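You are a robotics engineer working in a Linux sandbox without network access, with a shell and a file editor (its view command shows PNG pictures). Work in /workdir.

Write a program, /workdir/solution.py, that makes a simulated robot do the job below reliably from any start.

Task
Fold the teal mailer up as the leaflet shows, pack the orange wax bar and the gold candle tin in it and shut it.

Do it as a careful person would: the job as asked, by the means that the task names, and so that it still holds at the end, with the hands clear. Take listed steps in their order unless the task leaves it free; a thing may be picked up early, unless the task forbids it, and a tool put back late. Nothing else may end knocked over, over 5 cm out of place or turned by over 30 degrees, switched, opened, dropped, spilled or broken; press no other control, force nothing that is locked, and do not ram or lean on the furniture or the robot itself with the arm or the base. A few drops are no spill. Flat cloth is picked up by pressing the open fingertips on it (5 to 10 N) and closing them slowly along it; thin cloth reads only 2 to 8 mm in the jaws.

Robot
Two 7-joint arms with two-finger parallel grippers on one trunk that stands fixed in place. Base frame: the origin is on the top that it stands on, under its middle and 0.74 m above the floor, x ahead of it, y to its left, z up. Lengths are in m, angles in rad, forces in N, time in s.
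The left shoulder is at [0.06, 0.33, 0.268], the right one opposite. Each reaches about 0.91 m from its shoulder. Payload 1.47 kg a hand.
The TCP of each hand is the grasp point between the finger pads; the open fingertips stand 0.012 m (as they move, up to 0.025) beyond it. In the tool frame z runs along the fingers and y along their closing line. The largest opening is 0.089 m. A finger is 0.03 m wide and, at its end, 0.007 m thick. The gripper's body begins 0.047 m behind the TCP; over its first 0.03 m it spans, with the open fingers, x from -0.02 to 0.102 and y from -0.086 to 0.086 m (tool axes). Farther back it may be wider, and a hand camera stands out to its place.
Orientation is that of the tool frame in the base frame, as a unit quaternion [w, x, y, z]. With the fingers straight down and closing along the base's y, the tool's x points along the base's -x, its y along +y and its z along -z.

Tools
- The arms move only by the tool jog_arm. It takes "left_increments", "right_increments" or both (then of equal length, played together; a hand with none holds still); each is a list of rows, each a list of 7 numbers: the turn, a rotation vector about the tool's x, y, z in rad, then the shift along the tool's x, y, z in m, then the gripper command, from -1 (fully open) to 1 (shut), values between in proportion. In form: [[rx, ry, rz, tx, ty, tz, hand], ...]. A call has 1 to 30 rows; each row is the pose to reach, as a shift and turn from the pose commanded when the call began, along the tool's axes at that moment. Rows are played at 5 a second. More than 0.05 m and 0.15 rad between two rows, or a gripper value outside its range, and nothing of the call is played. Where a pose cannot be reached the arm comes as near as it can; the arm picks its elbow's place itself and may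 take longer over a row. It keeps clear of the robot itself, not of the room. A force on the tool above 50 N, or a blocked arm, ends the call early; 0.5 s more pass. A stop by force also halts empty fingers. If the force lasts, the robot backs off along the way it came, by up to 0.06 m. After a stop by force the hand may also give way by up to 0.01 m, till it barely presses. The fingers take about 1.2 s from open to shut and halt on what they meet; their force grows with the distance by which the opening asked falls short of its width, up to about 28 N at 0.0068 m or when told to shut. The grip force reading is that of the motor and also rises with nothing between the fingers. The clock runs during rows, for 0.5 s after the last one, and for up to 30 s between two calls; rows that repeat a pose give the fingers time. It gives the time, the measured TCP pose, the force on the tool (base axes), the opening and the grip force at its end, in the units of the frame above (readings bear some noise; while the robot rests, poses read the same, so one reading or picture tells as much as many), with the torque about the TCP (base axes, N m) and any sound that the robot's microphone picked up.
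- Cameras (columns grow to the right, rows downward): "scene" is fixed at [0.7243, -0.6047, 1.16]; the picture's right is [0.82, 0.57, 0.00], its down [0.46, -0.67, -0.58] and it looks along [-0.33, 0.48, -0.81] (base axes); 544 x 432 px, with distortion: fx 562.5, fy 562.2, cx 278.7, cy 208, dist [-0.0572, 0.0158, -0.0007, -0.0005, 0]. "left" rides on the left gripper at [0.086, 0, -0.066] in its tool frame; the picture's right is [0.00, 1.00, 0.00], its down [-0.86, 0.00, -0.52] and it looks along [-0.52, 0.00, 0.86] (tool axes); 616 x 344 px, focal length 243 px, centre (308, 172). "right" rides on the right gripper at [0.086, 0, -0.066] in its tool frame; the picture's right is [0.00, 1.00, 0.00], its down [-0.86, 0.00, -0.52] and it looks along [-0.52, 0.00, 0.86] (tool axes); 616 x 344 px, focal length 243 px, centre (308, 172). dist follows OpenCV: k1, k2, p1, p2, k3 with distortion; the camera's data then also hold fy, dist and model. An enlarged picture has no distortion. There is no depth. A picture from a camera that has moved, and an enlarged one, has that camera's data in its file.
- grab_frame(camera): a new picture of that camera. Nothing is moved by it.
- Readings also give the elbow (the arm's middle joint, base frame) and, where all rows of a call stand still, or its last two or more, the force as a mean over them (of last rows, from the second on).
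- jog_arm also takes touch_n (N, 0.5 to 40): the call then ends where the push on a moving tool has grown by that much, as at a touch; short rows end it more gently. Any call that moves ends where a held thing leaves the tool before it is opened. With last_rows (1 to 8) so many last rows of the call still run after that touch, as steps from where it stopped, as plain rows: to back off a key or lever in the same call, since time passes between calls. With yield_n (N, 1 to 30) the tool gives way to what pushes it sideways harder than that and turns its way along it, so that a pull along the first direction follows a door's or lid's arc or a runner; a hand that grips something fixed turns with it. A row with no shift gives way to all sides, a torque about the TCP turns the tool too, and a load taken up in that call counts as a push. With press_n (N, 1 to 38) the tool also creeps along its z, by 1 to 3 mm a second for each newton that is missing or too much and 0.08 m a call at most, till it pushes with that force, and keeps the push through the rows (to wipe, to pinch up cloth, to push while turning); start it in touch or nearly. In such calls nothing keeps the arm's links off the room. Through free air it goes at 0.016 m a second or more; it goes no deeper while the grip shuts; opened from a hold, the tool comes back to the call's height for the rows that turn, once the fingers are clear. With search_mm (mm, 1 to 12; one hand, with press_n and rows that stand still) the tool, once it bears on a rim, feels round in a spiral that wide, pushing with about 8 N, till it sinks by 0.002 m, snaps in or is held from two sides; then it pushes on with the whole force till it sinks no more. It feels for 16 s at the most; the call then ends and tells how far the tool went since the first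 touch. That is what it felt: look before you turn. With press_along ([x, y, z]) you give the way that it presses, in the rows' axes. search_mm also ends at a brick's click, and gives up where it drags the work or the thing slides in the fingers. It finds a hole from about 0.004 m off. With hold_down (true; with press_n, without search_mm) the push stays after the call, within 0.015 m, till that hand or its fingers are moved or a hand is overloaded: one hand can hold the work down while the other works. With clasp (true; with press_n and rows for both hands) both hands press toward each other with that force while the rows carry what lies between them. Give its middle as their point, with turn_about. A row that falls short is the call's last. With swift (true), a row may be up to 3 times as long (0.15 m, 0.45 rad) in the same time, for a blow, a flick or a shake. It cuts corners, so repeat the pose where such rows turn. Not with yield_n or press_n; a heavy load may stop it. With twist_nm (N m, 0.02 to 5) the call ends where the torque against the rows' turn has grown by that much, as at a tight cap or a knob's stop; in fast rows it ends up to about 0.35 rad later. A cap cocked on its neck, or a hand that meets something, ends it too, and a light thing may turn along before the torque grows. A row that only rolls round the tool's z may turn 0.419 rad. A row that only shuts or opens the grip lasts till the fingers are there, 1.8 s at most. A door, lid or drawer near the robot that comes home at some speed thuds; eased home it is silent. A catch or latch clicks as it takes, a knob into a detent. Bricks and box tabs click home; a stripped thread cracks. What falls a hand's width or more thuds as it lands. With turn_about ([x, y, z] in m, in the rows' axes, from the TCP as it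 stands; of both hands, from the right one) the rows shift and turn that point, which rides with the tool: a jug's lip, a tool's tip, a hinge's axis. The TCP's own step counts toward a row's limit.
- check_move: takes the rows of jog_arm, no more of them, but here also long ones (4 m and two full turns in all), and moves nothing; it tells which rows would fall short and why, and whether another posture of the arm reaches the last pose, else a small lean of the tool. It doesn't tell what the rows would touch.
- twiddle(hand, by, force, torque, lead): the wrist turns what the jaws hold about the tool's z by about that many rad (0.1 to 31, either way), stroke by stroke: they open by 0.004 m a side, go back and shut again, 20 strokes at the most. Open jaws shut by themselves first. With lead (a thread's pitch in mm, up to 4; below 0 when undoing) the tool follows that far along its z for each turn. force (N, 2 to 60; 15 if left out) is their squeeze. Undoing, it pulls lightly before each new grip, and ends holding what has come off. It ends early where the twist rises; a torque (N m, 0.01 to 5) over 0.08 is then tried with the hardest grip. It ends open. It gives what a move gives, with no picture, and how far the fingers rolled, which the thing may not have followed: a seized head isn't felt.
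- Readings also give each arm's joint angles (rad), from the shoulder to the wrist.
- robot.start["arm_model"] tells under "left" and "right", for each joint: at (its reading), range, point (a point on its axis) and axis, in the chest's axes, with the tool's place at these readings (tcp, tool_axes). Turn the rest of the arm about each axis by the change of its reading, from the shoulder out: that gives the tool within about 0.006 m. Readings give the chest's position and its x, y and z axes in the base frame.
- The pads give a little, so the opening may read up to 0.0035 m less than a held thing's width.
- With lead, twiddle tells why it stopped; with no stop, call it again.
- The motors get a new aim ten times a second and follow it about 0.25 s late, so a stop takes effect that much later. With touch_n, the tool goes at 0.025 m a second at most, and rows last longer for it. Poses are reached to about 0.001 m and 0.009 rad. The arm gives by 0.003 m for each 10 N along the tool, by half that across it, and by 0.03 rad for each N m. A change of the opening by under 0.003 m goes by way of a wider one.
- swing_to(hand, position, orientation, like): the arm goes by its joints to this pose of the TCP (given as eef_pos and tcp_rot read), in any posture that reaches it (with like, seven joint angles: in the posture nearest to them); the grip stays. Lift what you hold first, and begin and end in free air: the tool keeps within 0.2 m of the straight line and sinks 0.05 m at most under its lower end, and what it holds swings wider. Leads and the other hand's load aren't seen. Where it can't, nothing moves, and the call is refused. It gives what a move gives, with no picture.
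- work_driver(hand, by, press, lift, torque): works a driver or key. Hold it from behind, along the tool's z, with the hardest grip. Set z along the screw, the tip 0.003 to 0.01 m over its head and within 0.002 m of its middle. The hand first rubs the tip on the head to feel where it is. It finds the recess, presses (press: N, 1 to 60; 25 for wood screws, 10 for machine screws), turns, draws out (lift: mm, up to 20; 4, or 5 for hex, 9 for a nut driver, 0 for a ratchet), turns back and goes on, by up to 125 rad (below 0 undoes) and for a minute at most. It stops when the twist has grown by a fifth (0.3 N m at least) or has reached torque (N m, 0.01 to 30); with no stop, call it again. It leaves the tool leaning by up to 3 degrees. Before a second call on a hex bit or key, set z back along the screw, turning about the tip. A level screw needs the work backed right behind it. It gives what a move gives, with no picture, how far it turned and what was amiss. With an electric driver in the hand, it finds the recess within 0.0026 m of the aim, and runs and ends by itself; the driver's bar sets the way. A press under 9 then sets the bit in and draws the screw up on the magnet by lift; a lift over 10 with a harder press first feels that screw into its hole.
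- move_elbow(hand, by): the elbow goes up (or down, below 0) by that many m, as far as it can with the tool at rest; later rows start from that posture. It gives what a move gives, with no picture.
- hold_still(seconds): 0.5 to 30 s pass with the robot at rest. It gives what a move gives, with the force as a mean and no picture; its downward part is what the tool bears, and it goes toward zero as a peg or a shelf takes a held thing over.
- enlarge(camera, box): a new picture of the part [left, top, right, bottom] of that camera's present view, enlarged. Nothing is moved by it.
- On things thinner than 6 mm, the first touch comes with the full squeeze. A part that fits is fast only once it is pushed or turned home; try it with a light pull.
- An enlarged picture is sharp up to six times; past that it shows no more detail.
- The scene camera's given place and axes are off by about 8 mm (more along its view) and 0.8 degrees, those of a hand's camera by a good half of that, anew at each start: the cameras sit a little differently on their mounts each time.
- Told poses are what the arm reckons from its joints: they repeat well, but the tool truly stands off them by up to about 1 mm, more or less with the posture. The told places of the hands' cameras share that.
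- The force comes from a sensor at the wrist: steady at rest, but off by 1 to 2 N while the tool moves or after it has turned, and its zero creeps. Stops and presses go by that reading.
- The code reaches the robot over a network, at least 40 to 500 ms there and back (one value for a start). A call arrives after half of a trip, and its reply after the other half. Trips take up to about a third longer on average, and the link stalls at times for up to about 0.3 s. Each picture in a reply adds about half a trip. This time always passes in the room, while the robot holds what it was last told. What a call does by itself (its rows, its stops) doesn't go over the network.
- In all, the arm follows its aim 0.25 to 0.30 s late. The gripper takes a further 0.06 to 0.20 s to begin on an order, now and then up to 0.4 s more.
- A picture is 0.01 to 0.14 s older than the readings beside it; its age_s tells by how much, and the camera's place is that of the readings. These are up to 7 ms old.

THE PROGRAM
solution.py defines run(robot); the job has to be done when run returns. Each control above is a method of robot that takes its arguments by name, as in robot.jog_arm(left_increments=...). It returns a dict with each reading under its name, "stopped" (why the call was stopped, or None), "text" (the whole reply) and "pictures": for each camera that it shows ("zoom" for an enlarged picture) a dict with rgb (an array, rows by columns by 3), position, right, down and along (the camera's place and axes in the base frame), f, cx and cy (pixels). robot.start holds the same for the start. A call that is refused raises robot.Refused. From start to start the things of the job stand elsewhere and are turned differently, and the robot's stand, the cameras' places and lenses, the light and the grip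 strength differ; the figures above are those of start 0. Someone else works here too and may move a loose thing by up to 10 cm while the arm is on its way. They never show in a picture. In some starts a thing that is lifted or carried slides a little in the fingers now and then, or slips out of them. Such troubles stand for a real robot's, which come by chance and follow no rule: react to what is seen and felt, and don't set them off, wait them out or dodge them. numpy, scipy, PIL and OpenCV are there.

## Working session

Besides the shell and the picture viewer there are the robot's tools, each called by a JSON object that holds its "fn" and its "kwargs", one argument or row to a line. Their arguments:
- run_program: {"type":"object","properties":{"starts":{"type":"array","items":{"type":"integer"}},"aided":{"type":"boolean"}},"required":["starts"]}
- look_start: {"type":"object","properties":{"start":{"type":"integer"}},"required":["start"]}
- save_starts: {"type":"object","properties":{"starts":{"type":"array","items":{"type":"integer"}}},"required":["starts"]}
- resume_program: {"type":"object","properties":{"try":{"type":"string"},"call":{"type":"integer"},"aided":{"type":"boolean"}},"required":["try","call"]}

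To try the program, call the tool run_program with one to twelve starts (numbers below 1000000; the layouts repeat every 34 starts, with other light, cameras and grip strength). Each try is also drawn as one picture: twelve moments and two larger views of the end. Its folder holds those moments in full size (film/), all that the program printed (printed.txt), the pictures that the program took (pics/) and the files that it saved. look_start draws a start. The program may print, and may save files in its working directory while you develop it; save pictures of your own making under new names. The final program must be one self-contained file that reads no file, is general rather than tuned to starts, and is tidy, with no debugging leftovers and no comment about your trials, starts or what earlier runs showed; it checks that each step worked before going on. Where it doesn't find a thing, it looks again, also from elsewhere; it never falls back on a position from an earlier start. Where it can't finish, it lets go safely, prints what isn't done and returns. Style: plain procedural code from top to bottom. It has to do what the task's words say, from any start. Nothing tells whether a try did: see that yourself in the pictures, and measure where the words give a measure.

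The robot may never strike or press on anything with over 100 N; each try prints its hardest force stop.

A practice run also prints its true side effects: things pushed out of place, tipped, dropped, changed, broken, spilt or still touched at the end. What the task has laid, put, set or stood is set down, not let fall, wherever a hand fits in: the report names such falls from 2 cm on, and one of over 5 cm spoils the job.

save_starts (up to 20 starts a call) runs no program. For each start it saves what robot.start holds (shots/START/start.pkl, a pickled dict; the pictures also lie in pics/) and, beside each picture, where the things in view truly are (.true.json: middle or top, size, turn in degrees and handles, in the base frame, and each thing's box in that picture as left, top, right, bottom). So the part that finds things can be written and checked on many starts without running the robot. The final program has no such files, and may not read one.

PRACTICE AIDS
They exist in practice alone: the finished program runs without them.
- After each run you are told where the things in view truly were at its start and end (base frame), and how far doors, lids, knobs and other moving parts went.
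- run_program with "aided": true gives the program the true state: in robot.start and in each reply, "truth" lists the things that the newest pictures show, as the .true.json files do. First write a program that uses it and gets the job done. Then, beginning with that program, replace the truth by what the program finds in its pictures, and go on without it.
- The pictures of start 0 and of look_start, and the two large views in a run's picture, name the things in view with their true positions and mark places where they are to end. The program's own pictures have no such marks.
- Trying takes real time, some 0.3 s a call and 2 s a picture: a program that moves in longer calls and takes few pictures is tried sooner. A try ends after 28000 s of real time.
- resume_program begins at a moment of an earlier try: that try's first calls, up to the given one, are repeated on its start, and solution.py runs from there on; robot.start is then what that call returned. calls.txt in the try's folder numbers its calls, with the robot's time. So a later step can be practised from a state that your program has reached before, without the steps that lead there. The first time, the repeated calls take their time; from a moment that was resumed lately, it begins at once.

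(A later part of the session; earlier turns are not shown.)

```bash
cd /workdir && grep -n "roll_side\|TROUBLE\|stage" runs/062_start45/say.txt | cut -c1-200 | head -50
```

```text
147:== 5 roll_side_wall call 160 edge 304.0 F=90 B=74 fe-=87 fe+=88 be-=79 be+=77 w+=-2 M(265 -136 2 93 0) bar(221 314 9 -111 0) tin(5 158 10 -2 0)
155:170 326s roll_side_wa L |  
156:171 333s roll_side_wa L e(-2 0 2) | B=82 be+=90 o+=90 t+=66 i+=23 
157:172 335s roll_side_wa L | t+=70 i+=80 
158:173 338s roll_side_wa L e(-6 -1 2) Fl(-12 -1 -2) Fr(12 2 1) | i+=111 M(270 -131 4 90 1) 
159:174 339s roll_side_wa L e(-9 -1 4) Fl(-18 -2 -2) Fr(18 3 2) | o-=2 M(270 -128 5 90 2) 
160:175 340s roll_side_wa L e(-11 -1 5) Fl(-21 -2 -2) Fr(21 3 2) | M(270 -126 6 90 3) 
161:176 341s roll_side_wa L | t+=63 i+=103 M(269 -135 2 90 0) 
162:177 343s roll_side_wa L | be+=77 o+=41 t+=41 i+=69 
163:178 344s roll_side_wa L e(-4 -0 9) Fl(-2 3 16) | be+=85 t+=44 i+=77 
164:179 345s roll_side_wa L e(-6 -0 12) Fl(-2 5 20) | be+=89 
165:180 346s roll_side_wa L e(-7 -0 14) Fl(-3 4 23) | be+=92 o+=44 i+=78 
166:181 349s roll_side_wa L | B=83 t+=38 i+=63 
167:182 350s roll_side_wa swing_to left |  
168:TROUBLE RuntimeError('the tabs of a side wall did not click home')
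195:212 395s roll_side_wa L | be+=80 
196:213 402s roll_side_wa L |  
197:214 404s roll_side_wa L |  
198:215 406s roll_side_wa L e(-3 -0 1) | fe+=82 be+=77 o+=30 M(271 -137 3 90 1) 
199:216 408s roll_side_wa L | B=84 fe+=66 o+=9 
200:217 409s roll_side_wa L | fe+=60 o+=7 M(271 -139 2 90 0) 
201:218 410s roll_side_wa L | fe+=55 
202:219 411s roll_side_wa L | fe+=51 o+=5 
203:220 412s roll_side_wa L | fe+=47 
204:221 413s roll_side_wa L | fe+=44 
205:222 414s roll_side_wa L | fe+=41 
206:223 416s roll_side_wa L |  
207:224 417s roll_side_wa L |  
208:225 419s roll_side_wa L |  
209:226 420s roll_side_wa L |  
210:227 421s roll_side_wa L |  
211:228 423s roll_side_wa L |  
212:229 424s roll_side_wa swing_to left |  
213:TROUBLE RuntimeError('the tabs of a side wall did not click home')
240:259 469s roll_side_wa L | o+=7 
241:260 476s roll_side_wa L |  
242:261 478s roll_side_wa L |  
243:262 481s roll_side_wa L |  
244:263 482s roll_side_wa L |  
245:264 483s roll_side_wa L | fe+=60 
246:265 484s roll_side_wa L | fe+=55 o+=5 
247:266 485s roll_side_wa L | fe+=50 
248:267 486s roll_side_wa L | fe+=46 
249:268 487s roll_side_wa L | fe+=43 
250:269 488s roll_side_wa L | fe+=40 
251:270 490s roll_side_wa L |  
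252:271 492s roll_side_wa L |  
253:272 493s roll_side_wa L | B=85 
254:273 494s roll_side_wa L |  
255:274 495s roll_side_wa L |  
```

```bash
cd /workdir && cat prog/a_base.py
```

```text
"""Fold the teal mailer, pack the wax bar and the candle tin in it, and shut it.

Lengths are in mm and angles in degrees. A pose is (TCP position, tool axes, finger gap).
The mailer's frame has its origin under the middle of its floor: u runs along the front
wall toward the robot's left, v toward the lid, z up. A side is +1 (+u) or -1 (-u).
Flat card cannot be lifted off the table, so panels are lifted where they overhang its edge.
"""
import itertools
import re

import cv2
import numpy as np
from scipy import ndimage
from scipy.spatial.transform import Rotation

HAND = {1: "left", -1: "right"}
SIDE = {"left": 1, "right": -1}
UP = np.array([0.0, 0.0, 1.0])
WORK_Y = -135
LID_Y = -35

state = {}


# ---------------------------------------------------------------- geometry

def sin(angle):
    return np.sin(np.radians(angle))


def cos(angle):
    return np.cos(np.radians(angle))


def tan(angle):
    return np.tan(np.radians(angle))


def atan2(y, x):
    return np.degrees(np.arctan2(y, x))


def length(vector):
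    return float(np.linalg.norm(vector))


def unit(vector):
    return np.array(vector, float) / length(vector)


def rotation(vector):
    return cv2.Rodrigues(np.array(vector, float))[0]


def rotation_vector(matrix):
    return Rotation.from_matrix(matrix).as_rotvec()


def turn(axis, angle):
    return rotation(unit(axis) * np.radians(angle))


def box_axes():
    return turn(UP, state["box"][2])


def to_base(point):
    return box_axes() @ np.array(point, float) + [state["box"][0], state["box"][1], 0]


def to_box(point):
    return box_axes().T @ (point - np.array([state["box"][0], state["box"][1], 0]))


def pointing_down(heading, lean=0):
    """Tool axes with the camera toward a heading of the base frame, leaning that way."""
    return turn(UP, heading) @ turn([0, 1, 0], lean) @ np.diag([1.0, -1.0, -1.0])


def stance(heading, lean_u=0, lean_v=0):
    """Tool axes with the camera toward a heading from +u and the wrist leaning along u and v."""
    axis = np.cross(UP, [tan(lean_u), tan(lean_v), 0])
    lean = turn(axis, atan2(length(axis), 1)) if length(axis) > 1e-9 else np.eye(3)
    return box_axes() @ lean @ pointing_down(heading)


def outward(side, lean_out=0, lean_v=0, forward=0):
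    """A stance with the camera toward the given side, turned to the front by `forward`."""
    return stance(-90 + side * (90 - forward), side * lean_out, lean_v)


def tip_reach(gap):
    """How far the fingertips stand beyond the TCP at this gap."""
    return np.sqrt(55 ** 2 - (gap / 2 - 9) ** 2) - 30


def tip(point, axes, gap=0, part=(0, 0, 0)):
    """The pose that puts a part of the fingertips (tool axes) at a point of the mailer's frame."""
    return to_base(point) - axes @ (np.array(part, float) + UP * tip_reach(gap)), axes, gap


def tip_against(point, normal, axes):
    """The pose in which the nearest corner of the shut fingertips touches a face at a point."""
    facing = np.clip(axes.T @ box_axes() @ np.array(normal, float) / 0.25, -1, 1)
    return tip(point, axes, 0, facing * [-15, -7, 0])


def shifted(pose, du=0, dv=0, dz=0):
    return pose[0] + box_axes() @ [du, dv, dz], pose[1], pose[2]


def drawn_back(pose, distance):
    return pose[0] - distance * pose[1][:, 2], pose[1], pose[2]


def with_gap(pose, gap):
    return pose[0], pose[1], gap


def pitched(pose, v, z, angle):
    """The pose turned forward about the line along u through (v, z)."""
    pivot, matrix = to_base((0, v, z)), turn(box_axes()[:, 0], angle)
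    return pivot + matrix @ (pose[0] - pivot), matrix @ pose[1], pose[2]


# ---------------------------------------------------------------- arm model

def arm_links(hand, joints):
    """Joint points, joint axes, TCP and tool axes for these joint readings."""
    model = state["model"][hand]
    matrix, shift, points, axes = np.eye(3), state["chest"], [], []
    for zero, point, axis, joint in zip(model["at"], model["point"], model["axis"], joints):
        point, axis = np.array(point) * 1000, np.array(axis)
        points.append(matrix @ point + shift)
        axes.append(matrix @ axis)
        step = rotation(axis * (joint - zero))
        shift, matrix = shift + matrix @ (point - step @ point), matrix @ step
    tcp = matrix @ model["tcp"] * 1000 + shift
    return np.array(points), np.array(axes), tcp, matrix @ np.array(model["tool_axes"]).T


def arm_balls(hand, joints):
    """Balls (middle, radius) that stand for the arm, and those for the gripper."""
    points, axes, tcp, tool = arm_links(hand, joints)
    bend = points[4] + axes[4] * ((points[3] - points[4]) @ axes[4])
    elbow = [(points[2], 60)] + [(point + axes[3] * k, 60) for point in (points[3], bend) for k in (-85, 85)]
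    forearm = [(bend + (points[4] - bend) * k, 55) for k in (0.25, 0.5, 0.75, 1)]
    gripper = [(tcp + tool @ ball[:3], ball[3]) for ball in (
        (0, 0, -90, 50), (0, 0, -160, 50), (0, 0, -205, 50), (0, 0, -250, 50), (93, 0, -78, 33),
        (0, 70, -50, 18), (0, -70, -50, 18), (0, 48, 0, 14), (0, -48, 0, 14), (-40, 0, -100, 25))]
    return elbow + forearm, gripper


def solve_joints(hand, joints, pose, steps, elbow_free=True):
    """Move the model's joints toward a pose; also gives the distance that is left."""
    for _ in range(steps):
        points, axes, tcp, tool = arm_links(hand, joints)
        error = np.r_[pose[0] - tcp, 300 * rotation_vector(pose[1] @ tool.T)]
        slope = np.vstack([np.cross(axes, tcp - points).T, 300 * axes.T])
        slope[:, 2] *= elbow_free
        change = slope.T @ np.linalg.solve(slope @ slope.T + 30 * np.eye(6), error)
        joints = joints + change * 0.6 / max(0.6, np.abs(change).max())
    return joints, length(error)


def plain_posture(hand, pose, twist=0.62):
    """Joints that reach a pose with the elbow up; a left elbow that leans back is turned off the room's wall."""
    wrist = pose[0] - 250 * pose[1][:, 2] - state["shoulder"][hand]
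    guess = np.array([-SIDE[hand] * np.arctan2(wrist[1], wrist[0]), 0.2, 0, 2.2, 0, 0.8, 0])
    joints = solve_joints(hand, guess, pose, 20, elbow_free=False)[0]
    twist *= np.clip(-joints[1] / 0.3, 0, 1) * (hand == "left")
    return solve_joints(hand, joints + [-twist, 0, twist, 0, 0, 0, 0], pose, 8, elbow_free=False)[0]


# ---------------------------------------------------------------- motion

def command(name, **arguments):
    reply = getattr(state["robot"], name)(**arguments)
    if "left_eef_pos" in reply:
        state["reading"] = reply
    state["clicks"] += reply["text"].count("click")
    return reply


def gap_of(hand):
    return state["reading"][hand + "_finger_gap"] * 1000


def force_on(hand):
    """The force on the tool, in the mailer's axes."""
    return box_axes().T @ state["reading"][hand + "_force"]


def measured(hand):
    w, x, y, z = state["reading"][hand + "_tcp_rot"]
    position = np.array(state["reading"][hand + "_eef_pos"]) * 1000
    return position, Rotation.from_quat([x, y, z, w]).as_matrix(), gap_of(hand)


def rows_between(start, end, speed, count=None):
    spin = rotation_vector(start[1].T @ end[1])
    count = count or int(5 * max(length(end[0] - start[0]) / speed, length(spin) / 0.65)) + 1
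    return [(start[0] + (end[0] - start[0]) * k / count, start[1] @ rotation(spin * k / count), end[2])
            for k in range(1, count + 1)]


def increments(paths):
    """The robot's rows for these paths of poses."""
    return {hand + "_increments": [np.r_[rotation_vector(state[hand][1].T @ axes),
                                         state[hand][1].T @ (position - state[hand][0]) / 1000,
                                         np.clip(1 - gap / 44.5, -1, 1)].tolist() for position, axes, gap in path]
            for hand, path in paths.items()}


def reachable(hand, *poses):
    return "would fall short" not in command("check_move", **increments({hand: poses}))["text"]


def play(paths, **options):
    """Play up to 30 rows of poses for one hand or both; gives the number of rows that were played."""
    reply = command("jog_arm", **increments(paths), **options)
    why = reply["stopped"] or " ".join(reply[key] for key in reply if "out of reach" in key)
    played = int((re.findall(r"row (\d+)", why) or [len(path) for path in paths.values()])[0])
    state.update({hand: path[played - 1] for hand, path in paths.items()})
    lag = max(length(state[hand][0] - measured(hand)[0]) for hand in paths)
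    if why:
        state.update({hand: with_gap(measured(hand), state[hand][2])
                      for hand in (SIDE if reply["stopped"] else paths)})
    if "its limit" in why or "blocked" in why or ("short by" in why and lag > 45):
        raise RuntimeError("a move ended early: " + why)
    return played


def move(routes, speed=200):
    """Lead the hands through their lists of poses at the same time."""
    for _ in range(10):
        paths = {hand: [row for start, end in zip([state[hand]] + list(poses), poses)
                        for row in rows_between(start, end, speed)] for hand, poses in routes.items()}
        count = max(len(path) for path in paths.values())
        paths = {hand: path + path[-1:] * (count - len(path)) for hand, path in paths.items()}
        played = play({hand: path[:30] for hand, path in paths.items()})
        if played == count:
            return
        routes = {hand: path[played:] for hand, path in paths.items()}
    raise RuntimeError("a move keeps falling short")


def go(hand, *poses, speed=200):
    move({hand: poses}, speed)


def feel_to(hand, pose, force):
    """Go slowly to a pose, but stop at a touch; gives the distance that was left."""
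    play({hand: rows_between(state[hand], pose, 26)}, touch_n=force)
    return length(state[hand][0] - pose[0])


def set_gap(hand, gap):
    go(hand, with_gap(state[hand], gap))


def swing(hand, pose, twist=0.62):
    """Reach a pose by the joints, which also straightens the arm's posture."""
    x, y, z, w = Rotation.from_matrix(pose[1]).as_quat().tolist()
    like = plain_posture(hand, pose, twist).tolist()
    try:
        arrived = not command("swing_to", hand=hand, position=(pose[0] / 1000).tolist(),
                              orientation=[w, x, y, z], like=like)["stopped"]
    except state["robot"].Refused:
        arrived = False
    state[hand] = with_gap(pose if arrived else measured(hand), state[hand][2])
    if not arrived or state[hand][2] != pose[2]:
        go(hand, pose)


def untwist(hand):
    if abs(state["reading"][hand + "_joint angles"][2] - plain_posture(hand, state[hand])[2]) > 0.12:
        swing(hand, state[hand])


def dwell(seconds):
    command("hold_still", seconds=seconds)
```

```bash
cd /workdir && cat prog/d_pack.py prog/e_lid.py prog/z_dev.py
```

```text
# ---------------------------------------------------------------- packing

def parked(side):
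    return np.array([540.0, side * 270, 400]), pointing_down(0), 89


def beside_tray(lean=15, z=100, gap=85):
    return tip((200, -5, z), stance(-90, 0, -lean), gap)


def clearance(hand, joints, others):
    """The least room that an arm posture leaves to the mast, arm bases, mailer, goods and joint limits."""
    def to_block(point, low, high):
        return length(point - np.clip(point, low, high))

    arm, gripper = arm_balls(hand, joints)
    low, high = np.array(state["model"][hand]["range"]).T
    room = [min(*(joints - low), *(high - joints), joints[3] - 0.6, joints[5]) * 200 - 20]
    for point, radius in arm + gripper:
        room += [length(point[:2]) - 25 - radius, to_block(point, (20, 0, 0), (20, 0, 110)) - 55 - radius,
                 to_block(to_box(point), (-140, 55, 0), (140, 70, 170)) - radius,
                 to_block(to_box(point), (-85, 55, 0), (85, 70, 230)) - radius,
                 to_block(to_box(point), (-100, -60, 0), (100, 60, 66)) - radius, 485 - point[1] - radius]
    for point, radius in gripper:
        for shoulder in state["shoulder"].values():
            room += [length((point - shoulder)[:2]) - 75 - radius, length(point - shoulder) - 125 - radius]
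        room += [length(point - np.r_[other[:2], 15]) - 28 - radius for other in others]
    return min(room)


def choose_grasps(name, place, others):
    """The hand that takes a good across its width with the most room on the way, and its poses, best first."""
    width = GOODS[name]["width"]
    if name == "wax bar":
        headings = [(place[2] + flip + skew, abs(skew)) for flip in (0, 180) for skew in (0, -15, 15, -30, 30)]
    else:
        headings = [(heading, 0) for heading in range(-120, 121, 20)]
    choices = []
    for hand in SIDE:
        first = plain_posture(hand, beside_tray())
        for (heading, skew), lean in itertools.product(headings, (12, 20, 28)):
            if cos(heading) < -0.8:
                continue
            axes = pointing_down(heading, lean)
            position = np.r_[place[:2], 2 + 15 * sin(lean)] - axes[:, 2] * tip_reach(width)
            grasp = position, axes, width + 24 + skew / 2
            joints, room = first, 30
            for pose in rows_between(beside_tray(), drawn_back(grasp, 50), 1, 6) + [grasp]:
                joints, miss = solve_joints(hand, joints, pose, 3)
                room = min(room, clearance(hand, joints, others), 60 - miss)
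            strain = skew / 3 + lean / 8 + abs(joints[6]) + 4 * max(0, 1.8 - joints[3])
            choices.append((room + min(room, 10) - strain, hand, grasp))
    choices.sort(key=lambda choice: -choice[0])
    return choices[0][1], [grasp for _, hand, grasp in choices if hand == choices[0][1]]


def find_goods(names, attempt):
    """Look over the table until the first of these goods is seen; gives all that were seen on the way."""
    lookouts = [("left", 340, 200, 0), ("left", 290, 110, -40), ("left", 400, 300, 10)]
    lookouts = lookouts[attempt % 3:] + lookouts[:attempt % 3] + [("right", 400, -300, 0)]
    seen = {}
    for count, (hand, x, y, heading) in enumerate(lookouts):
        swing(hand, (np.array([x, y, 280.0]), pointing_down(heading), 89))
        view = take_view(hand)
        seen.update({name: place for name in names if (place := see_good(view, name)) is not None})
        if len(seen) == len(names) or (names[0] in seen and count > 0):
            return seen
    raise RuntimeError("the " + names[0] + " was not found")


def pick_up(names, attempt):
    """Try to lift the first of these goods; gives the hand that holds it, or None."""
    name, seen = names[0], find_goods(names, attempt)
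    place = seen.pop(name)
    hand, grasps = choose_grasps(name, place, list(seen.values()))
    go(HAND[-SIDE[hand]], parked(-SIDE[hand]))
    swing(hand, shifted(beside_tray(), 0, -60, 160))
    go(hand, beside_tray())
    grasp = next((grasp for grasp in grasps[:8] if reachable(hand, drawn_back(grasp, 50), grasp)), grasps[0])
    go(hand, drawn_back(grasp, 50))
    near = see_good(take_view(hand), name)
    if near is not None and length((near - place)[:2]) < 15:
        grasp = grasp[0] + np.r_[(near - place)[:2], 0], grasp[1], grasp[2]
        go(hand, drawn_back(grasp, 25), speed=80)
        if feel_to(hand, grasp, 4) < 3:
            set_gap(hand, 0)
            if holds(hand, name):
                state["holder"] = hand
                go(hand, shifted(state[hand], dz=30), speed=60)
                return hand
            set_gap(hand, grasp[2])
        go(hand, drawn_back(grasp, 50))
    go(hand, beside_tray(), shifted(beside_tray(), 0, -60, 160), parked(SIDE[hand]))
    return None


def holds(hand, name):
    return abs(gap_of(hand) - GOODS[name]["width"]) < 5


def put_in(hand, name):
    """Carry a held good low over the table, then over the side wall, and set it down, unless it gets lost."""
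    def over(u, v, z):
        return tip((u, v, height + z), stance(-90, -7 * np.sign(slot), -min(lean, 22)))

    slot, width = GOODS[name]["slot"], GOODS[name]["width"]
    lean = np.degrees(np.arccos(-state[hand][1][2, 2]))
    height = 2 + 15 * sin(lean)
    go(hand, with_gap(beside_tray(lean, height + 30, width), 0), speed=150)
    if not holds(hand, name):
        return
    place = see_good(take_view(hand), name, 30, held=True)
    v = 5 if place is None else np.clip(-to_box(np.r_[place[:2], 0])[1], -15, 25)
    locate()
    go(hand, shifted(state[hand], dz=50), speed=150)
    for _ in range(2):
        approach(hand, lambda: [over(slot, -5, 80), over(slot, v, 76)])
        go(hand, over(slot, v, 76))
        if not holds(hand, name) or feel_to(hand, over(slot, v, 3), 3) < 25:
            break
        go(hand, over(slot, v, 80), speed=80)
    else:
        go(hand, over(210, -5, 80), speed=150)
        feel_to(hand, over(210, -5, 0), 3)
    set_gap(hand, width + 9)


def tidy_tray(hand):
    """Look into the tray and set right what lies in the way of flap or wings; gives the goods that are in it."""
    side = SIDE[hand]
    for chances in (2, 1, 0):
        go(hand, shifted(state[hand], 0, -8, max(0, 135 - state[hand][0][2])),
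           tip((-10 * side, -30, 135), outward(side, 5, -5), 80))
        view = next(view for view in locate() if view["hand"] == hand)
        inside = {name: place for name in GOODS if (place := see_good(view, name, 3)) is not None
                  and (np.abs(to_box(np.r_[place[:2], 0])[:2]) < [90, 55]).all()}
        astray = [name for name, place in inside.items() if lies_astray(name, place)]
        if not astray or not chances:
            return list(inside)
        set_right(hand, astray[0], inside[astray[0]])


def lies_astray(name, place):
    u, v, _ = to_box(np.r_[place[:2], 0])
    rim = GOODS[name]["rim"] @ turn(UP, place[2] - state["box"][2])[:2, :2].T
    return abs(u - GOODS[name]["slot"]) > 15 or v + rim[:, 1].min() < -47


def set_right(hand, name, place):
    """Take a good that lies in the tray, raise it a little and set it down in its place."""
    good = GOODS[name]
    u, v, _ = to_box(np.r_[place[:2], 0])
    skew = (place[2] - state["box"][2]) % 180 - 90 if name == "wax bar" else 0
    if abs(skew) > 50:
        return
    grasp = with_gap(tip((u, v, 9), stance(skew - 90, -0.28 * u, -8), good["width"]), good["width"] + 13)
    goal = tip((good["slot"], 4, 10), stance(-90, -0.28 * good["slot"], -8), good["width"])
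    go(hand, shifted(grasp, 0, -8, 90), shifted(grasp, dz=22), speed=120)
    if feel_to(hand, grasp, 4) < 3:
        set_gap(hand, 0)
        if holds(hand, name):
            go(hand, shifted(state[hand], dz=6), with_gap(shifted(goal, dz=6), 0), speed=50)
            feel_to(hand, with_gap(goal, 0), 3)
        set_gap(hand, good["width"] + 9)


def pack_goods():
    hold_at(1, 66, WORK_Y - 20, 90)
    let_go()
    move({hand: [parked(SIDE[hand])] for hand in SIDE})
    for attempt in range(7):
        names = state["unpacked"]
        hand = pick_up(names, attempt)
        if hand is not None:
            put_in(hand, names[0])
            state["holder"] = None
            inside = tidy_tray(hand)
            state["unpacked"] = [name for name in names if name not in inside]
            go(hand, tip((0, -90, 230), stance(-90), 89), parked(SIDE[hand]))
        if not state["unpacked"]:
            return
    raise RuntimeError("the " + names[0] + " could not be brought into the mailer")


# ---------------------------------------------------------------- shutting the lid

def on_lid(u, radius):
    """The point of the open lid that lies `radius` above its hinge."""
    back, lid = state["fold"]["back"], state["fold"]["back"] + state["fold"]["lid"]
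    return np.array([u, 56.5 + 62.6 * cos(back) + radius * cos(lid), 1.5 + 62.6 * sin(back) + radius * sin(lid)])


def above_lid():
    return tip((30, -10, 270), stance(0, 8), 46)


def hold_flap(side):
    """Pinch the upright tuck flap from above with the hand of this side, after the other hand has let it go."""
    hand, other = HAND[side], HAND[-side]
    if state["holder"] == hand:
        return
    if state["holder"] == other:
        set_gap(other, 40)
        state["holder"] = None
        rest({other: [shifted(state[other], -side * 15, 0, 60), tip((-side * 170, -20, 240), outward(-side, 15), 40)]})
    for _ in range(3):
        approach(hand, lambda: [tip((side * 150, -30, 255), outward(side, 15), 50),
                                tip(on_lid(side * 55, 128) + 63 * UP, outward(side, 15), 50)])
        go(hand, tip(on_lid(side * 40, 128), outward(side, 15), 50))
        go(hand, tip(on_lid(side * 40, 128), outward(side, 15)))
        if 1.5 < gap_of(hand) < 6:
            state["holder"] = hand
            return
        go(hand, with_gap(state[hand], 50), with_gap(shifted(state[hand], dz=70), 50))
    raise RuntimeError("the tuck flap could not be gripped")


def fold_wing(side):
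    def pushing(angle):
        point = on_lid(side * 87.2, 66) + [side * (42 * cos(angle) + 1.5 * sin(angle)),
                                           1.5 * cos(angle) - 42 * sin(angle), 0]
        axes = outward(side, np.interp(angle, [0, 70], [3, 15]), np.interp(angle, [30, 150], [-8, -30]))
        return tip_against(point, (side * sin(angle), cos(angle), 0), axes)

    hand = HAND[side]
    if length(state["box"] - [state["edge"] - 62, LID_Y, 90]) > 25:
        rest({hand: [] for hand in SIDE})
        hold_at(-1, 62, LID_Y, 90)
        let_go()
    hold_flap(-side)
    go(hand, *[shifted(pushing(0), side * du, dv) for du, dv in ((38, -50), (36, 22), (0, 22))])
    go(hand, *[pushing(angle) for angle in range(0, 155, 11)], speed=100)
    dwell(5)
    rest({hand: [pushing(angle) for angle in range(140, 69, -10)] + [tip((side * 150, -10, 150), pushing(70)[1])]})
    state["fold"]["wing", side] = 89
    confirm_crease(locate(), ("wing", side), (89, 40, 0))


def pin_side_wall():
    go("right", *[tip((u, -15, z), outward(-1, 15), 0, (-15, 0, 0)) for u, z in ((-135, 120), (-95, 80))])
    go("right", shifted(state["right"], dz=-15), speed=30)
    press_down("right", 24)


def fold_flap():
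    hold_flap(1)
    pin_side_wall()
    _, v, z = on_lid(0, 110.4)
    gripping = state["left"]
    farthest = 100 + np.clip(state["fold"]["back"] + state["fold"]["lid"] - 92, 0, 10)
    go("left", *[pitched(gripping, v, z, angle) for angle in np.linspace(10, farthest, 10)])
    dwell(4)
    go("left", *[pitched(gripping, v, z, angle) for angle in range(90, 59, -10)])
    set_gap("left", 30)
    go("left", drawn_back(state["left"], 60), above_lid())
    swing("left", above_lid(), twist=0.3)
    state["holder"], state["fold"]["flap"] = "right", 57
    confirm_crease(locate(), "flap", (57, 10))


def shut_lid():
    """Cup lid and flap between the open fingers, lead the flap in behind the front wall, press home."""
    def cupping(slope, tuck):
        droop = tuck - slope
        point = (10, 61.5 - 110.4 * cos(slope) - 34 * cos(droop) - 1.5 * sin(droop),
                 64 + 110.4 * sin(slope) - 34 * sin(droop) + 1.5 * cos(droop))
        return tip(point, stance(0, 8, min(15, slope - 44)), 46, (0, 23, 0))

    def pressing(slope, radius, lean):
        return tip((10, 57 - radius * cos(slope), 67.5 + radius * sin(slope)), stance(0, 8, lean), 46, (0, -23, 0))

    if state["holder"] is None:
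        pin_side_wall()
        go("left", shifted(state["left"], dz=110), above_lid())
    first = cupping(atan2(110, 61.5 - on_lid(0, 110.4)[1]), 58)
    go("left", shifted(first, dz=50), first)
    go("left", *[cupping(*step) for step in ((80, 90), (70, 102), (59, 108), (45, 108), (34, 108), (23, 106))],
       speed=45)
    go("left", pressing(19, 75, -8), speed=40)
    press_down("right", 22)
    go("left", pressing(10, 82, 5), pressing(0, 85, 5), pressing(-3, 85, 5), speed=35)
    dwell(4)
    home = measured("left")[0][2] < pressing(0, 85, 5)[0][2] + 1
    rest({hand: [shifted(state[hand], dz=50)] for hand in SIDE})
    state["holder"] = None
    state["fold"].update(dict.fromkeys(("back", "lid", "flap", ("wing", 1), ("wing", -1)), 90))
    confirm_crease([take_view(hand) for hand in SIDE], "lid", (90, 70, 50, 25))
    if not home:
        raise RuntimeError("the lid did not go all the way down")


# ---------------------------------------------------------------- the job

STEPS = (("finding the mailer", survey),
         ("raising the front wall", raise_front_wall),
         ("raising the back wall", raise_back_wall),
         ("folding in the ears on the right", fold_ears, -1),
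         ("folding in the ears on the left", fold_ears, 1),
         ("rolling and locking the side wall on the left", roll_side_wall, 1),
         ("rolling and locking the side wall on the right", roll_side_wall, -1),
         ("packing the wax bar and the candle tin", pack_goods),
         ("folding the lid's wing on the left", fold_wing, 1),
         ("folding the lid's wing on the right", fold_wing, -1),
         ("folding the tuck flap", fold_flap),
         ("shutting the lid", shut_lid))


def begin(robot):
    model, chest = robot.start["arm_model"], np.array(robot.start["chest position"]) * 1000
    state.update(robot=robot, reading=robot.start, model=model, chest=chest, clicks=0, holder=None,
                 unpacked=list(GOODS), box=np.zeros(3), edge=None, fold={}, white={},
                 mounts={hand: np.zeros(6) for hand in SIDE},
                 shoulder={hand: chest + np.array(model[hand]["point"][0]) * 1000 for hand in SIDE})
    state.update({hand: measured(hand) for hand in SIDE})


def stand_clear():
    """Set down what is carried, open both hands, draw them back along their fingers and raise them."""
    for hand in SIDE:
        try:
            if state["holder"] == hand and gap_of(hand) > 10:
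                feel_to(hand, shifted(state[hand], dz=max(-140, 22 - state[hand][0][2])), 3)
            set_gap(hand, min(89, max(state[hand][2], gap_of(hand) + 12)))
            back = drawn_back(state[hand], 60)
            go(hand, back, shifted(back, dz=max(0, 280 - back[0][2])), speed=100)
        except (RuntimeError, state["robot"].Refused) as trouble:
            print("The", hand, "hand could not draw back:", trouble)
    state["holder"] = None


def try_step(title, step, *arguments):
    """Try a step up to three times, each time from the resting poses anew; tells whether it was done."""
    for attempt in range(3):
        try:
            if attempt and state["edge"] is not None:
                for side, hand in HAND.items():
                    swing(hand, shifted(resting(side), dz=110))
                rest({hand: [] for hand in SIDE})
                locate()
            step(*arguments)
            return True
        except (RuntimeError, state["robot"].Refused) as trouble:
            print("Trouble in " + title + ":", trouble)
            stand_clear()
    return False


def run(robot):
    begin(robot)
    for number, step in enumerate(STEPS):
        if not try_step(*step):
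            print("Not done:", "; ".join(title for title, *_ in STEPS[number:]))
            return
    print("The mailer is folded, packed and shut.")


# ================= development hooks
import json as _json, pickle as _pickle, traceback as _tb, sys as _sys
import time as _time
_D={'t0':_time.time(),'n':0,'truth':{}}
def _say(*a):
    with open('say.txt','a') as f: print(*a,file=f)
def _f(v,d=0): return '('+' '.join(f'{x:.{d}f}' for x in v)+')'
_SH={'front wall':'F','back wall':'B','left front ear':'fe-','right front ear':'fe+','left back ear':'be-','right back ear':'be+','left outer wall':'o-','left wall top':'t-','left inner wall':'i-','right outer wall':'o+','right wall top':'t+','right inner wall':'i+','lid':'lid','left lid wing':'w-','right lid wing':'w+','tuck flap':'tk'}
def _angles(all=False):
    T=_D['truth']; L=_D.setdefault('last',{}); s=[]
    for k,v in _SH.items():
        if k in T and abs(T[k]['now']-(0 if all else L.get(k,0)))>1.5: s.append(f"{v}={T[k]['now']:.0f}"); L[k]=T[k]['now']
    for k,v in (('teal mailer','M'),('orange wax bar','bar'),('gold candle tin','tin')):
        if k in T:
            m=T[k]; x=np.r_[np.array(m['centre'])*1000,m['yaw'],m['tilt']]
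            if all or np.abs(x-L.get(k,1e9)).max()>1.5: s.append(v+_f(x)); L[k]=x
    return ' '.join(s)
_command,_play,_look,_fit,_see,_crease,_choose=command,play,look,fit_outline,see_good,crease_angle,choose_grasps
def _who():
    f=_sys._getframe(2)
    while f.f_code.co_name in ('go','move','rest','swing','untwist','set_gap','play','look','locate','command','dwell','<genexpr>','<dictcomp>'): f=f.f_back
    return f.f_code.co_name[:12]
def command(name,**k):
    if _D['n']>800 or _time.time()-_D['t0']>2400: _say('FAILED budget'); raise SystemExit
    r=_command(name,**k); _D['n']+=1
    for t in r.get('truth') or []: t['n']=_D['n']; _D['truth'][t['name'].replace('teal mailer ','')]=t
    with open('log.jsonl','a') as f: f.write(_json.dumps({'n':_D['n'],'name':name,'args':k,'r':{a:b for a,b in r.items() if a!='pictures'}})+'\n')
    if name!='grab_frame':
        _D['extra']=[l.split(': ',1)[-1][:110] for l in r['text'].split('\n') if 'out of reach' in l or not l.startswith(('left','right','chest','time_s','hardest','stop','head'))]
        if r['stopped']: _D['extra'].append('STOP '+r['stopped'][:70])
        if name=='check_move': _say(_D['n'],'check_move',r['text'][:150])
        elif name!='jog_arm': _say(_D['n'],f"{r['time_s']:.0f}s",_who(),name,k.get('hand',''),'|',_angles(),'!!'+str(_D['extra']) if _D['extra'] else '')
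    return r
def play(paths,**o):
    s=_play(paths,**o); r=state['reading']; m=''
    for h in SIDE:
        if h in paths:
            e=box_axes().T@(measured(h)[0]-paths[h][-1][0]); q=np.array(r[h+'_joint angles']); lim=np.array(state['model'][h]['range'])
            m+=' '+h[0].upper()+(' e'+_f(e) if length(e)>2.5 else '')+(f' g{gap_of(h):.1f}' if abs(gap_of(h)-state[h][2])>1 else '')
            if min((q-lim[:,0]).min(),(lim[:,1]-q).min())<0.15 or abs(q[2])>1.3 or q[5]<0.15: m+=' q'+_f(q,1)
        if length(force_on(h))>6.5: m+=f' F{h[0]}'+_f(force_on(h))
    _say(_D['n'],f"{r['time_s']:.0f}s",_who()+m,'|',_angles(),'!!'+str(_D['extra']) if _D['extra'] else '')
    return s
def _k(n): return n if isinstance(n,str) else ''.join(w[0] for w in n[0].split())+'+-'[n[1]<0]
def fit_outline(views,box,cal):
    with open('fits.pkl','ab') as f: _pickle.dump((_D['n'],[(v['hand'],v['position']) for v in views],{k:state.get(k) for k in ('fold','mounts','white','edge','model','chest')}|{'reading':{k:v for k,v in state['reading'].items() if 'joint' in k}},box,cal,_D['truth']),f)
    o=_fit(views,box,cal); m=_D['truth'].get('teal mailer')
    _say(_D['n'],'  fit %.2f'%o[0],_f(o[1],1),'d'+_f(o[1]-box),'err'+_f(o[1]-[m['centre'][0]*1000,m['centre'][1]*1000,m['yaw']],1) if m and m['n']>=_D['n']-2 else '',' '.join(f'{_k(k)}={v:.0f}' for k,v in o[2].items() if k in ('back','lid') or abs(v-state['fold'][k])>3))
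    return o
def see_good(view,name,*a,**kw):
    o=_see(view,name,*a,**kw); m=[t for k,t in _D['truth'].items() if k in ('orange '+name,'gold '+name)]
    _say(_D['n'],'  see',name,a or '',None if o is None else _f(o),('true'+_f(np.r_[np.array(m[0]['centre'])*1000,m[0]['yaw']%180])) if m else ''); return o
def crease_angle(views,name,c):
    o=_crease(views,name,c); s=np.array([overlap(views,state["box"],folded_panels({**state["fold"],name:a})) for a in c]); _say('   check',_k(name),o,_f(s-s[0])); return o
def choose_grasps(*a):
    o=_choose(*a); R=o[1][0][1]; _say('   grasp',o[0],'heading %.0f lean %.0f'%(atan2(R[1,0],R[0,0]),np.degrees(np.arccos(-R[2,2])))); return o
_clear=stand_clear
def stand_clear():
    _say('TROUBLE',repr(_sys.exc_info()[1])[:200])
    for c in ('left','right','scene'): command('grab_frame',camera=c)
    _clear()
def run(robot):
    first=0
    if _RESUME:
        first,n,st=_pickle.loads(_RESUME); state.update(st,robot=robot); _D['n']=n
        for t in robot.start.get('truth') or []: t['n']=n; _D['truth'][t['name'].replace('teal mailer ','')]=t
    else: begin(robot)
    for k in range(first,_LAST):
        _pickle.dump((k,_D['n'],{a:b for a,b in state.items() if a!='robot'} | {'reading':{a:b for a,b in state['reading'].items() if a not in ('pictures','truth')}}),open(f'stage{k}.pkl','wb'))
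        _say('==',k,STEPS[k][1].__name__,'call',_D['n'],'edge',state.get('edge'),_angles(True))
        try: ok=try_step(*STEPS[k])
        except Exception: _say(_tb.format_exc()); ok=False
        if not ok: _say('FAILED'); return
    _pickle.dump((_LAST,_D['n'],{a:b for a,b in state.items() if a!='robot'} | {'reading':{a:b for a,b in state['reading'].items() if a not in ('pictures','truth')}}),open(f'stage{_LAST}.pkl','wb'))
    _say('== END call',_D['n'],_angles(True))
```

```bash
cd /workdir && sed -n 147,157p runs/062_start45/say.txt | cut -c1-220; cat tools/sw.py; python tools/sw.py 062 2>&1 | cut -c1-240 | head -40; for r in 059_start11 062_start23 062_start25; do echo $r; grep "roll_side" runs/$r/say.txt | cut -c1-150 | head -14; done
```

```text
== 5 roll_side_wall call 160 edge 304.0 F=90 B=74 fe-=87 fe+=88 be-=79 be+=77 w+=-2 M(265 -136 2 93 0) bar(221 314 9 -111 0) tin(5 158 10 -2 0)
161 309s slide_to L R g3.0 | M(269 -136 2 91 0) 
163   fit 0.84 (270.3 -134.5 90.2) d(-1 0 0) err(1.3 1.5 -0.8) front=94 lid=-7 back=78
164 313s straighten_b L |  
165 315s straighten_b L | F=92 B=93 lid=16 tk=4 M(270 -136 4 90 3) 
166 318s straighten_b hold_still  |  
167 321s straighten_b L | F=90 B=87 lid=4 M(270 -136 2 90 0) 
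169   fit 0.88 (271.3 -134.5 89.9) d(1 -0 -0) err(1.3 1.5 -0.1) lid=2 back=88
170 326s roll_side_wa L |  
171 333s roll_side_wa L e(-2 0 2) | B=82 be+=90 o+=90 t+=66 i+=23 
172 335s roll_side_wa L | t+=70 i+=80 
import json,sys,glob
for run in sys.argv[1:]:
  for d in sorted(glob.glob(f'/workdir/runs/{run}*')):
    print(d)
    for l in open(d+'/log.jsonl'):
        d=json.loads(l); T={t['name'].replace('teal mailer ',''):t for t in d['r'].get('truth') or []}
        out=''
        for s in ('right','left'):
            g=lambda k:T[k]['now'] if k in T else float('nan')
            o,t,i=g(s+' outer wall'),g(s+' wall top'),g(s+' inner wall')
            if o>20 : out+=f" {s[0]} o={o:.1f} t={t:.1f} i={i:.1f} sum={o+t+i:.1f} fe={g(s+' front ear'):.1f} be={g(s+' back ear'):.1f}"
        if out: print(d['n'],f"F={g('front wall'):.1f} B={g('back wall'):.1f}",out,'CLICK'*d['r']['text'].count('click'))
/workdir/runs/062_start23
162 F=89.6 B=83.9  r o=89.3 t=80.6 i=9.0 sum=178.9 fe=89.5 be=89.4 
163 F=89.7 B=84.3  r o=89.2 t=91.6 i=54.9 sum=235.7 fe=89.5 be=89.4 
164 F=89.4 B=84.3  r o=89.7 t=69.5 i=107.4 sum=266.6 fe=89.5 be=89.5 
165 F=89.4 B=84.3  r o=89.9 t=70.5 i=109.6 sum=270.0 fe=89.5 be=89.5 
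166 F=89.4 B=84.3  r o=89.9 t=70.8 i=109.3 sum=270.0 fe=89.5 be=89.5 
167 F=89.3 B=84.3  r o=89.9 t=71.0 i=109.1 sum=270.0 fe=89.5 be=89.5 
168 F=89.3 B=84.3  r o=89.9 t=71.0 i=109.1 sum=270.0 fe=89.5 be=89.5 
169 F=89.6 B=84.3  r o=89.7 t=75.4 i=103.7 sum=268.8 fe=89.5 be=89.5 
170 F=89.6 B=84.3  r o=89.7 t=75.4 i=103.7 sum=268.8 fe=89.5 be=89.5 
171 F=89.8 B=84.3  r o=90.4 t=84.6 i=95.0 sum=270.0 fe=90.1 be=90.1 CLICKCLICK
172 F=89.8 B=84.3  r o=90.4 t=90.2 i=90.1 sum=270.7 fe=90.1 be=90.1 
173 F=89.8 B=84.3  r o=90.5 t=90.7 i=89.6 sum=270.8 fe=90.1 be=90.2 
177 F=nan B=nan  r o=89.5 t=89.8 i=89.5 sum=268.8 fe=89.5 be=89.5 
178 F=89.8 B=84.4  r o=89.5 t=89.8 i=89.5 sum=268.8 fe=89.5 be=89.5 
179 F=89.8 B=84.4  r o=89.5 t=89.8 i=89.5 sum=268.8 fe=89.5 be=89.5 
180 F=89.8 B=84.4  r o=89.5 t=89.8 i=89.5 sum=268.8 fe=89.5 be=89.5 
181 F=89.8 B=84.4  r o=89.5 t=89.8 i=89.5 sum=268.8 fe=89.5 be=89.5 
182 F=89.8 B=84.4  r o=89.5 t=89.8 i=89.5 sum=268.8 fe=89.5 be=89.5 
183 F=89.8 B=84.4  r o=89.5 t=89.8 i=89.6 sum=268.9 fe=89.5 be=89.5 
184 F=89.8 B=84.4  r o=89.5 t=89.8 i=89.6 sum=268.9 fe=89.5 be=89.5 
185 F=89.8 B=84.4  r o=89.5 t=89.8 i=89.6 sum=268.9 fe=89.5 be=89.5 
186 F=89.8 B=84.4  r o=89.5 t=89.8 i=89.6 sum=268.9 fe=89.5 be=89.5 
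187 F=89.6 B=nan  r o=89.5 t=89.8 i=89.6 sum=268.9 fe=89.5 be=89.5 l o=88.8 t=81.8 i=9.2 sum=179.8 fe=89.4 be=89.3 
188 F=89.6 B=84.6  r o=89.5 t=89.8 i=89.6 sum=268.9 fe=89.5 be=89.5 l o=89.6 t=93.2 i=52.5 sum=235.3 fe=89.5 be=89.5 
189 F=89.4 B=84.7  r o=89.5 t=89.8 i=89.6 sum=268.9 fe=89.5 be=89.5 l o=89.5 t=70.9 i=103.7 sum=264.1 fe=89.5 be=89.5 
190 F=89.4 B=84.7  r o=89.5 t=89.8 i=89.6 sum=268.9 fe=89.5 be=89.5 l o=89.9 t=70.6 i=109.4 sum=269.9 fe=89.5 be=89.5 
191 F=89.4 B=84.7  r o=89.5 t=89.8 i=89.6 sum=268.9 fe=89.5 be=89.5 l o=89.9 t=71.2 i=108.9 sum=270.0 fe=89.5 be=89.5 
192 F=89.3 B=84.7  r o=89.5 t=89.8 i=89.6 sum=268.9 fe=89.5 be=89.5 l o=89.9 t=71.7 i=108.5 sum=270.1 fe=89.5 be=89.5 
193 F=89.3 B=84.7  r o=89.5 t=89.8 i=89.6 sum=268.9 fe=89.5 be=89.5 l o=89.9 t=72.1 i=108.0 sum=270.0 fe=89.5 be=89.5 
194 F=89.5 B=84.7  r o=89.5 t=89.8 i=89.6 sum=268.9 fe=89.5 be=89.5 l o=89.7 t=75.2 i=103.9 sum=268.8 fe=89.5 be=89.5 
195 F=89.5 B=nan  r o=89.5 t=89.8 i=89.6 sum=268.9 fe=89.5 be=89.5 l o=89.7 t=75.2 i=103.9 sum=268.8 fe=89.5 be=89.5 
196 F=89.6 B=nan  r o=89.5 t=89.8 i=89.6 sum=268.9 fe=89.5 be=89.5 l o=90.2 t=88.1 i=92.3 sum=270.6 fe=89.8 be=89.8 CLICKCLICK
197 F=89.6 B=nan  r o=89.5 t=89.8 i=89.6 sum=268.9 fe=89.5 be=89.5 l o=90.4 t=92.1 i=88.3 sum=270.8 fe=90.0 be=90.0 
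198 F=89.6 B=84.7  r o=89.5 t=89.8 i=89.6 sum=268.9 fe=89.5 be=89.5 
199 F=89.6 B=84.7  r o=89.5 t=89.8 i=89.6 sum=268.9 fe=89.5 be=89.5 
200 F=89.6 B=84.7  r o=89.5 t=89.8 i=89.6 sum=268.9 fe=89.5 be=89.5 
201 F=89.6 B=84.7  r o=89.5 t=89.8 i=89.6 sum=268.9 fe=89.5 be=89.5 
202 F=89.6 B=84.7  r o=89.5 t=89.8 i=89.6 sum=268.9 fe=89.5 be=89.5 
203 F=89.6 B=84.7  r o=89.5 t=89.8 i=89.6 sum=268.9 fe=89.5 be=89.5 
059_start11
191 329s roll_side_wa L |  
192 336s roll_side_wa L | B=83 fe+=89 be+=89 o+=88 t+=82 i+=9 
193 338s roll_side_wa L | t+=90 i+=59 
194 341s roll_side_wa L e(-5 -1 3) Fl(-10 1 -1) Fr(10 1 -0) | o+=90 t+=70 i+=110 M(270 -131 3 89 1) 
195 342s roll_side_wa L e(-8 -0 4) Fl(-16 -0 -2) Fr(16 3 -0) | M(270 -128 4 89 2) 
196 343s roll_side_wa L e(-11 -0 4) Fl(-19 -1 -3) Fr(20 3 1) | o-=2 M(270 -126 5 89 2) 
197 344s roll_side_wa L e(-13 -1 6) Fl(-23 -2 -2) Fr(23 4 1) |  
198 346s roll_side_wa L | t+=74 i+=105 M(269 -135 2 90 0) 
199 347s roll_side_wa L |  
200 349s roll_side_wa L e(-2 -1 6) Fl(2 3 11) | t+=82 i+=97 !!['click, click']
201 351s roll_side_wa L |  
202 352s roll_side_wa swing_to left |  
213 366s roll_side_wa R |  
214 373s roll_side_wa R | fe-=90 be-=89 o-=89 t-=80 i-=9 M(267 -136 2 90 0) 
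062_start23
== 5 roll_side_wall call 151 edge 403.0 F=89 B=76 fe-=86 fe+=88 be-=80 be+=81 M(365 -134 2 92 1) bar(233 194 9 -3 0) tin(283 277 10 53 0)
161 280s roll_side_wa L |  
162 287s roll_side_wa L | B=84 fe+=90 be+=89 o+=89 t+=81 i+=9 
163 289s roll_side_wa L | t+=92 i+=55 
164 291s roll_side_wa L e(-6 0 3) Fl(-8 -0 2) Fr(9 0 0) | t+=70 i+=107 M(369 -129 2 89 0) 
165 292s roll_side_wa L e(-8 0 3) Fl(-11 0 1) Fr(11 -1 0) | i+=110 M(369 -127 3 89 1) 
166 293s roll_side_wa L e(-10 -0 3) Fl(-14 -0 -0) Fr(15 -0 0) | M(369 -125 3 89 1) 
167 294s roll_side_wa L e(-12 0 4) Fl(-18 -1 -1) Fr(18 1 1) | M(368 -123 4 88 1) 
168 295s roll_side_wa L e(-14 1 5) Fl(-21 -1 -1) Fr(21 1 1) | o-=2 M(368 -121 5 89 2) 
169 296s roll_side_wa L | t+=75 i+=104 M(368 -134 2 89 0) 
170 298s roll_side_wa L |  
171 299s roll_side_wa L e(-1 -1 6) Fl(3 5 13) | t+=85 i+=95 !!['click, click']
172 300s roll_side_wa L e(-2 -1 9) Fl(5 6 18) | t+=90 i+=90 
173 301s roll_side_wa L e(-2 -1 11) Fl(8 8 24) |  
062_start25
== 5 roll_side_wall call 154 edge 400.0 F=90 B=76 fe-=86 fe+=86 be-=83 be+=82 lid=4 M(365 -135 2 93 0) bar(284 213 9 96 0) tin(365 219 10 85 0)
164 345s roll_side_wa L |  
165 352s roll_side_wa L | B=84 fe+=89 be+=89 o+=89 t+=82 i+=9 
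166 355s roll_side_wa L | t+=94 i+=54 
167 358s roll_side_wa L e(-8 1 3) Fl(-11 -1 1) Fr(11 1 -0) | t+=72 i+=102 M(369 -129 3 90 1) 
168 359s roll_side_wa L e(-8 1 3) Fl(-12 -1 0) Fr(12 1 -0) | i+=109 
169 360s roll_side_wa L e(-10 1 4) Fl(-16 -2 -0) Fr(15 2 0) | M(369 -126 3 90 1) 
170 361s roll_side_wa L e(-12 1 4) Fl(-19 -2 -2) Fr(19 2 1) | M(368 -124 4 90 1) 
171 362s roll_side_wa L e(-14 1 5) Fl(-22 -2 -2) Fr(22 2 1) | M(368 -122 5 90 2) 
172 364s roll_side_wa L | t+=77 i+=102 M(369 -135 2 90 0) 
173 366s roll_side_wa L |  
174 368s roll_side_wa L e(-1 -0 6) Fl(3 3 13) | o+=90 t+=84 i+=96 !!['click, click']
175 369s roll_side_wa L e(-1 -1 8) Fl(5 4 17) | t+=92 i+=89 
176 370s roll_side_wa L e(-2 -1 11) Fl(7 7 23) |  
```

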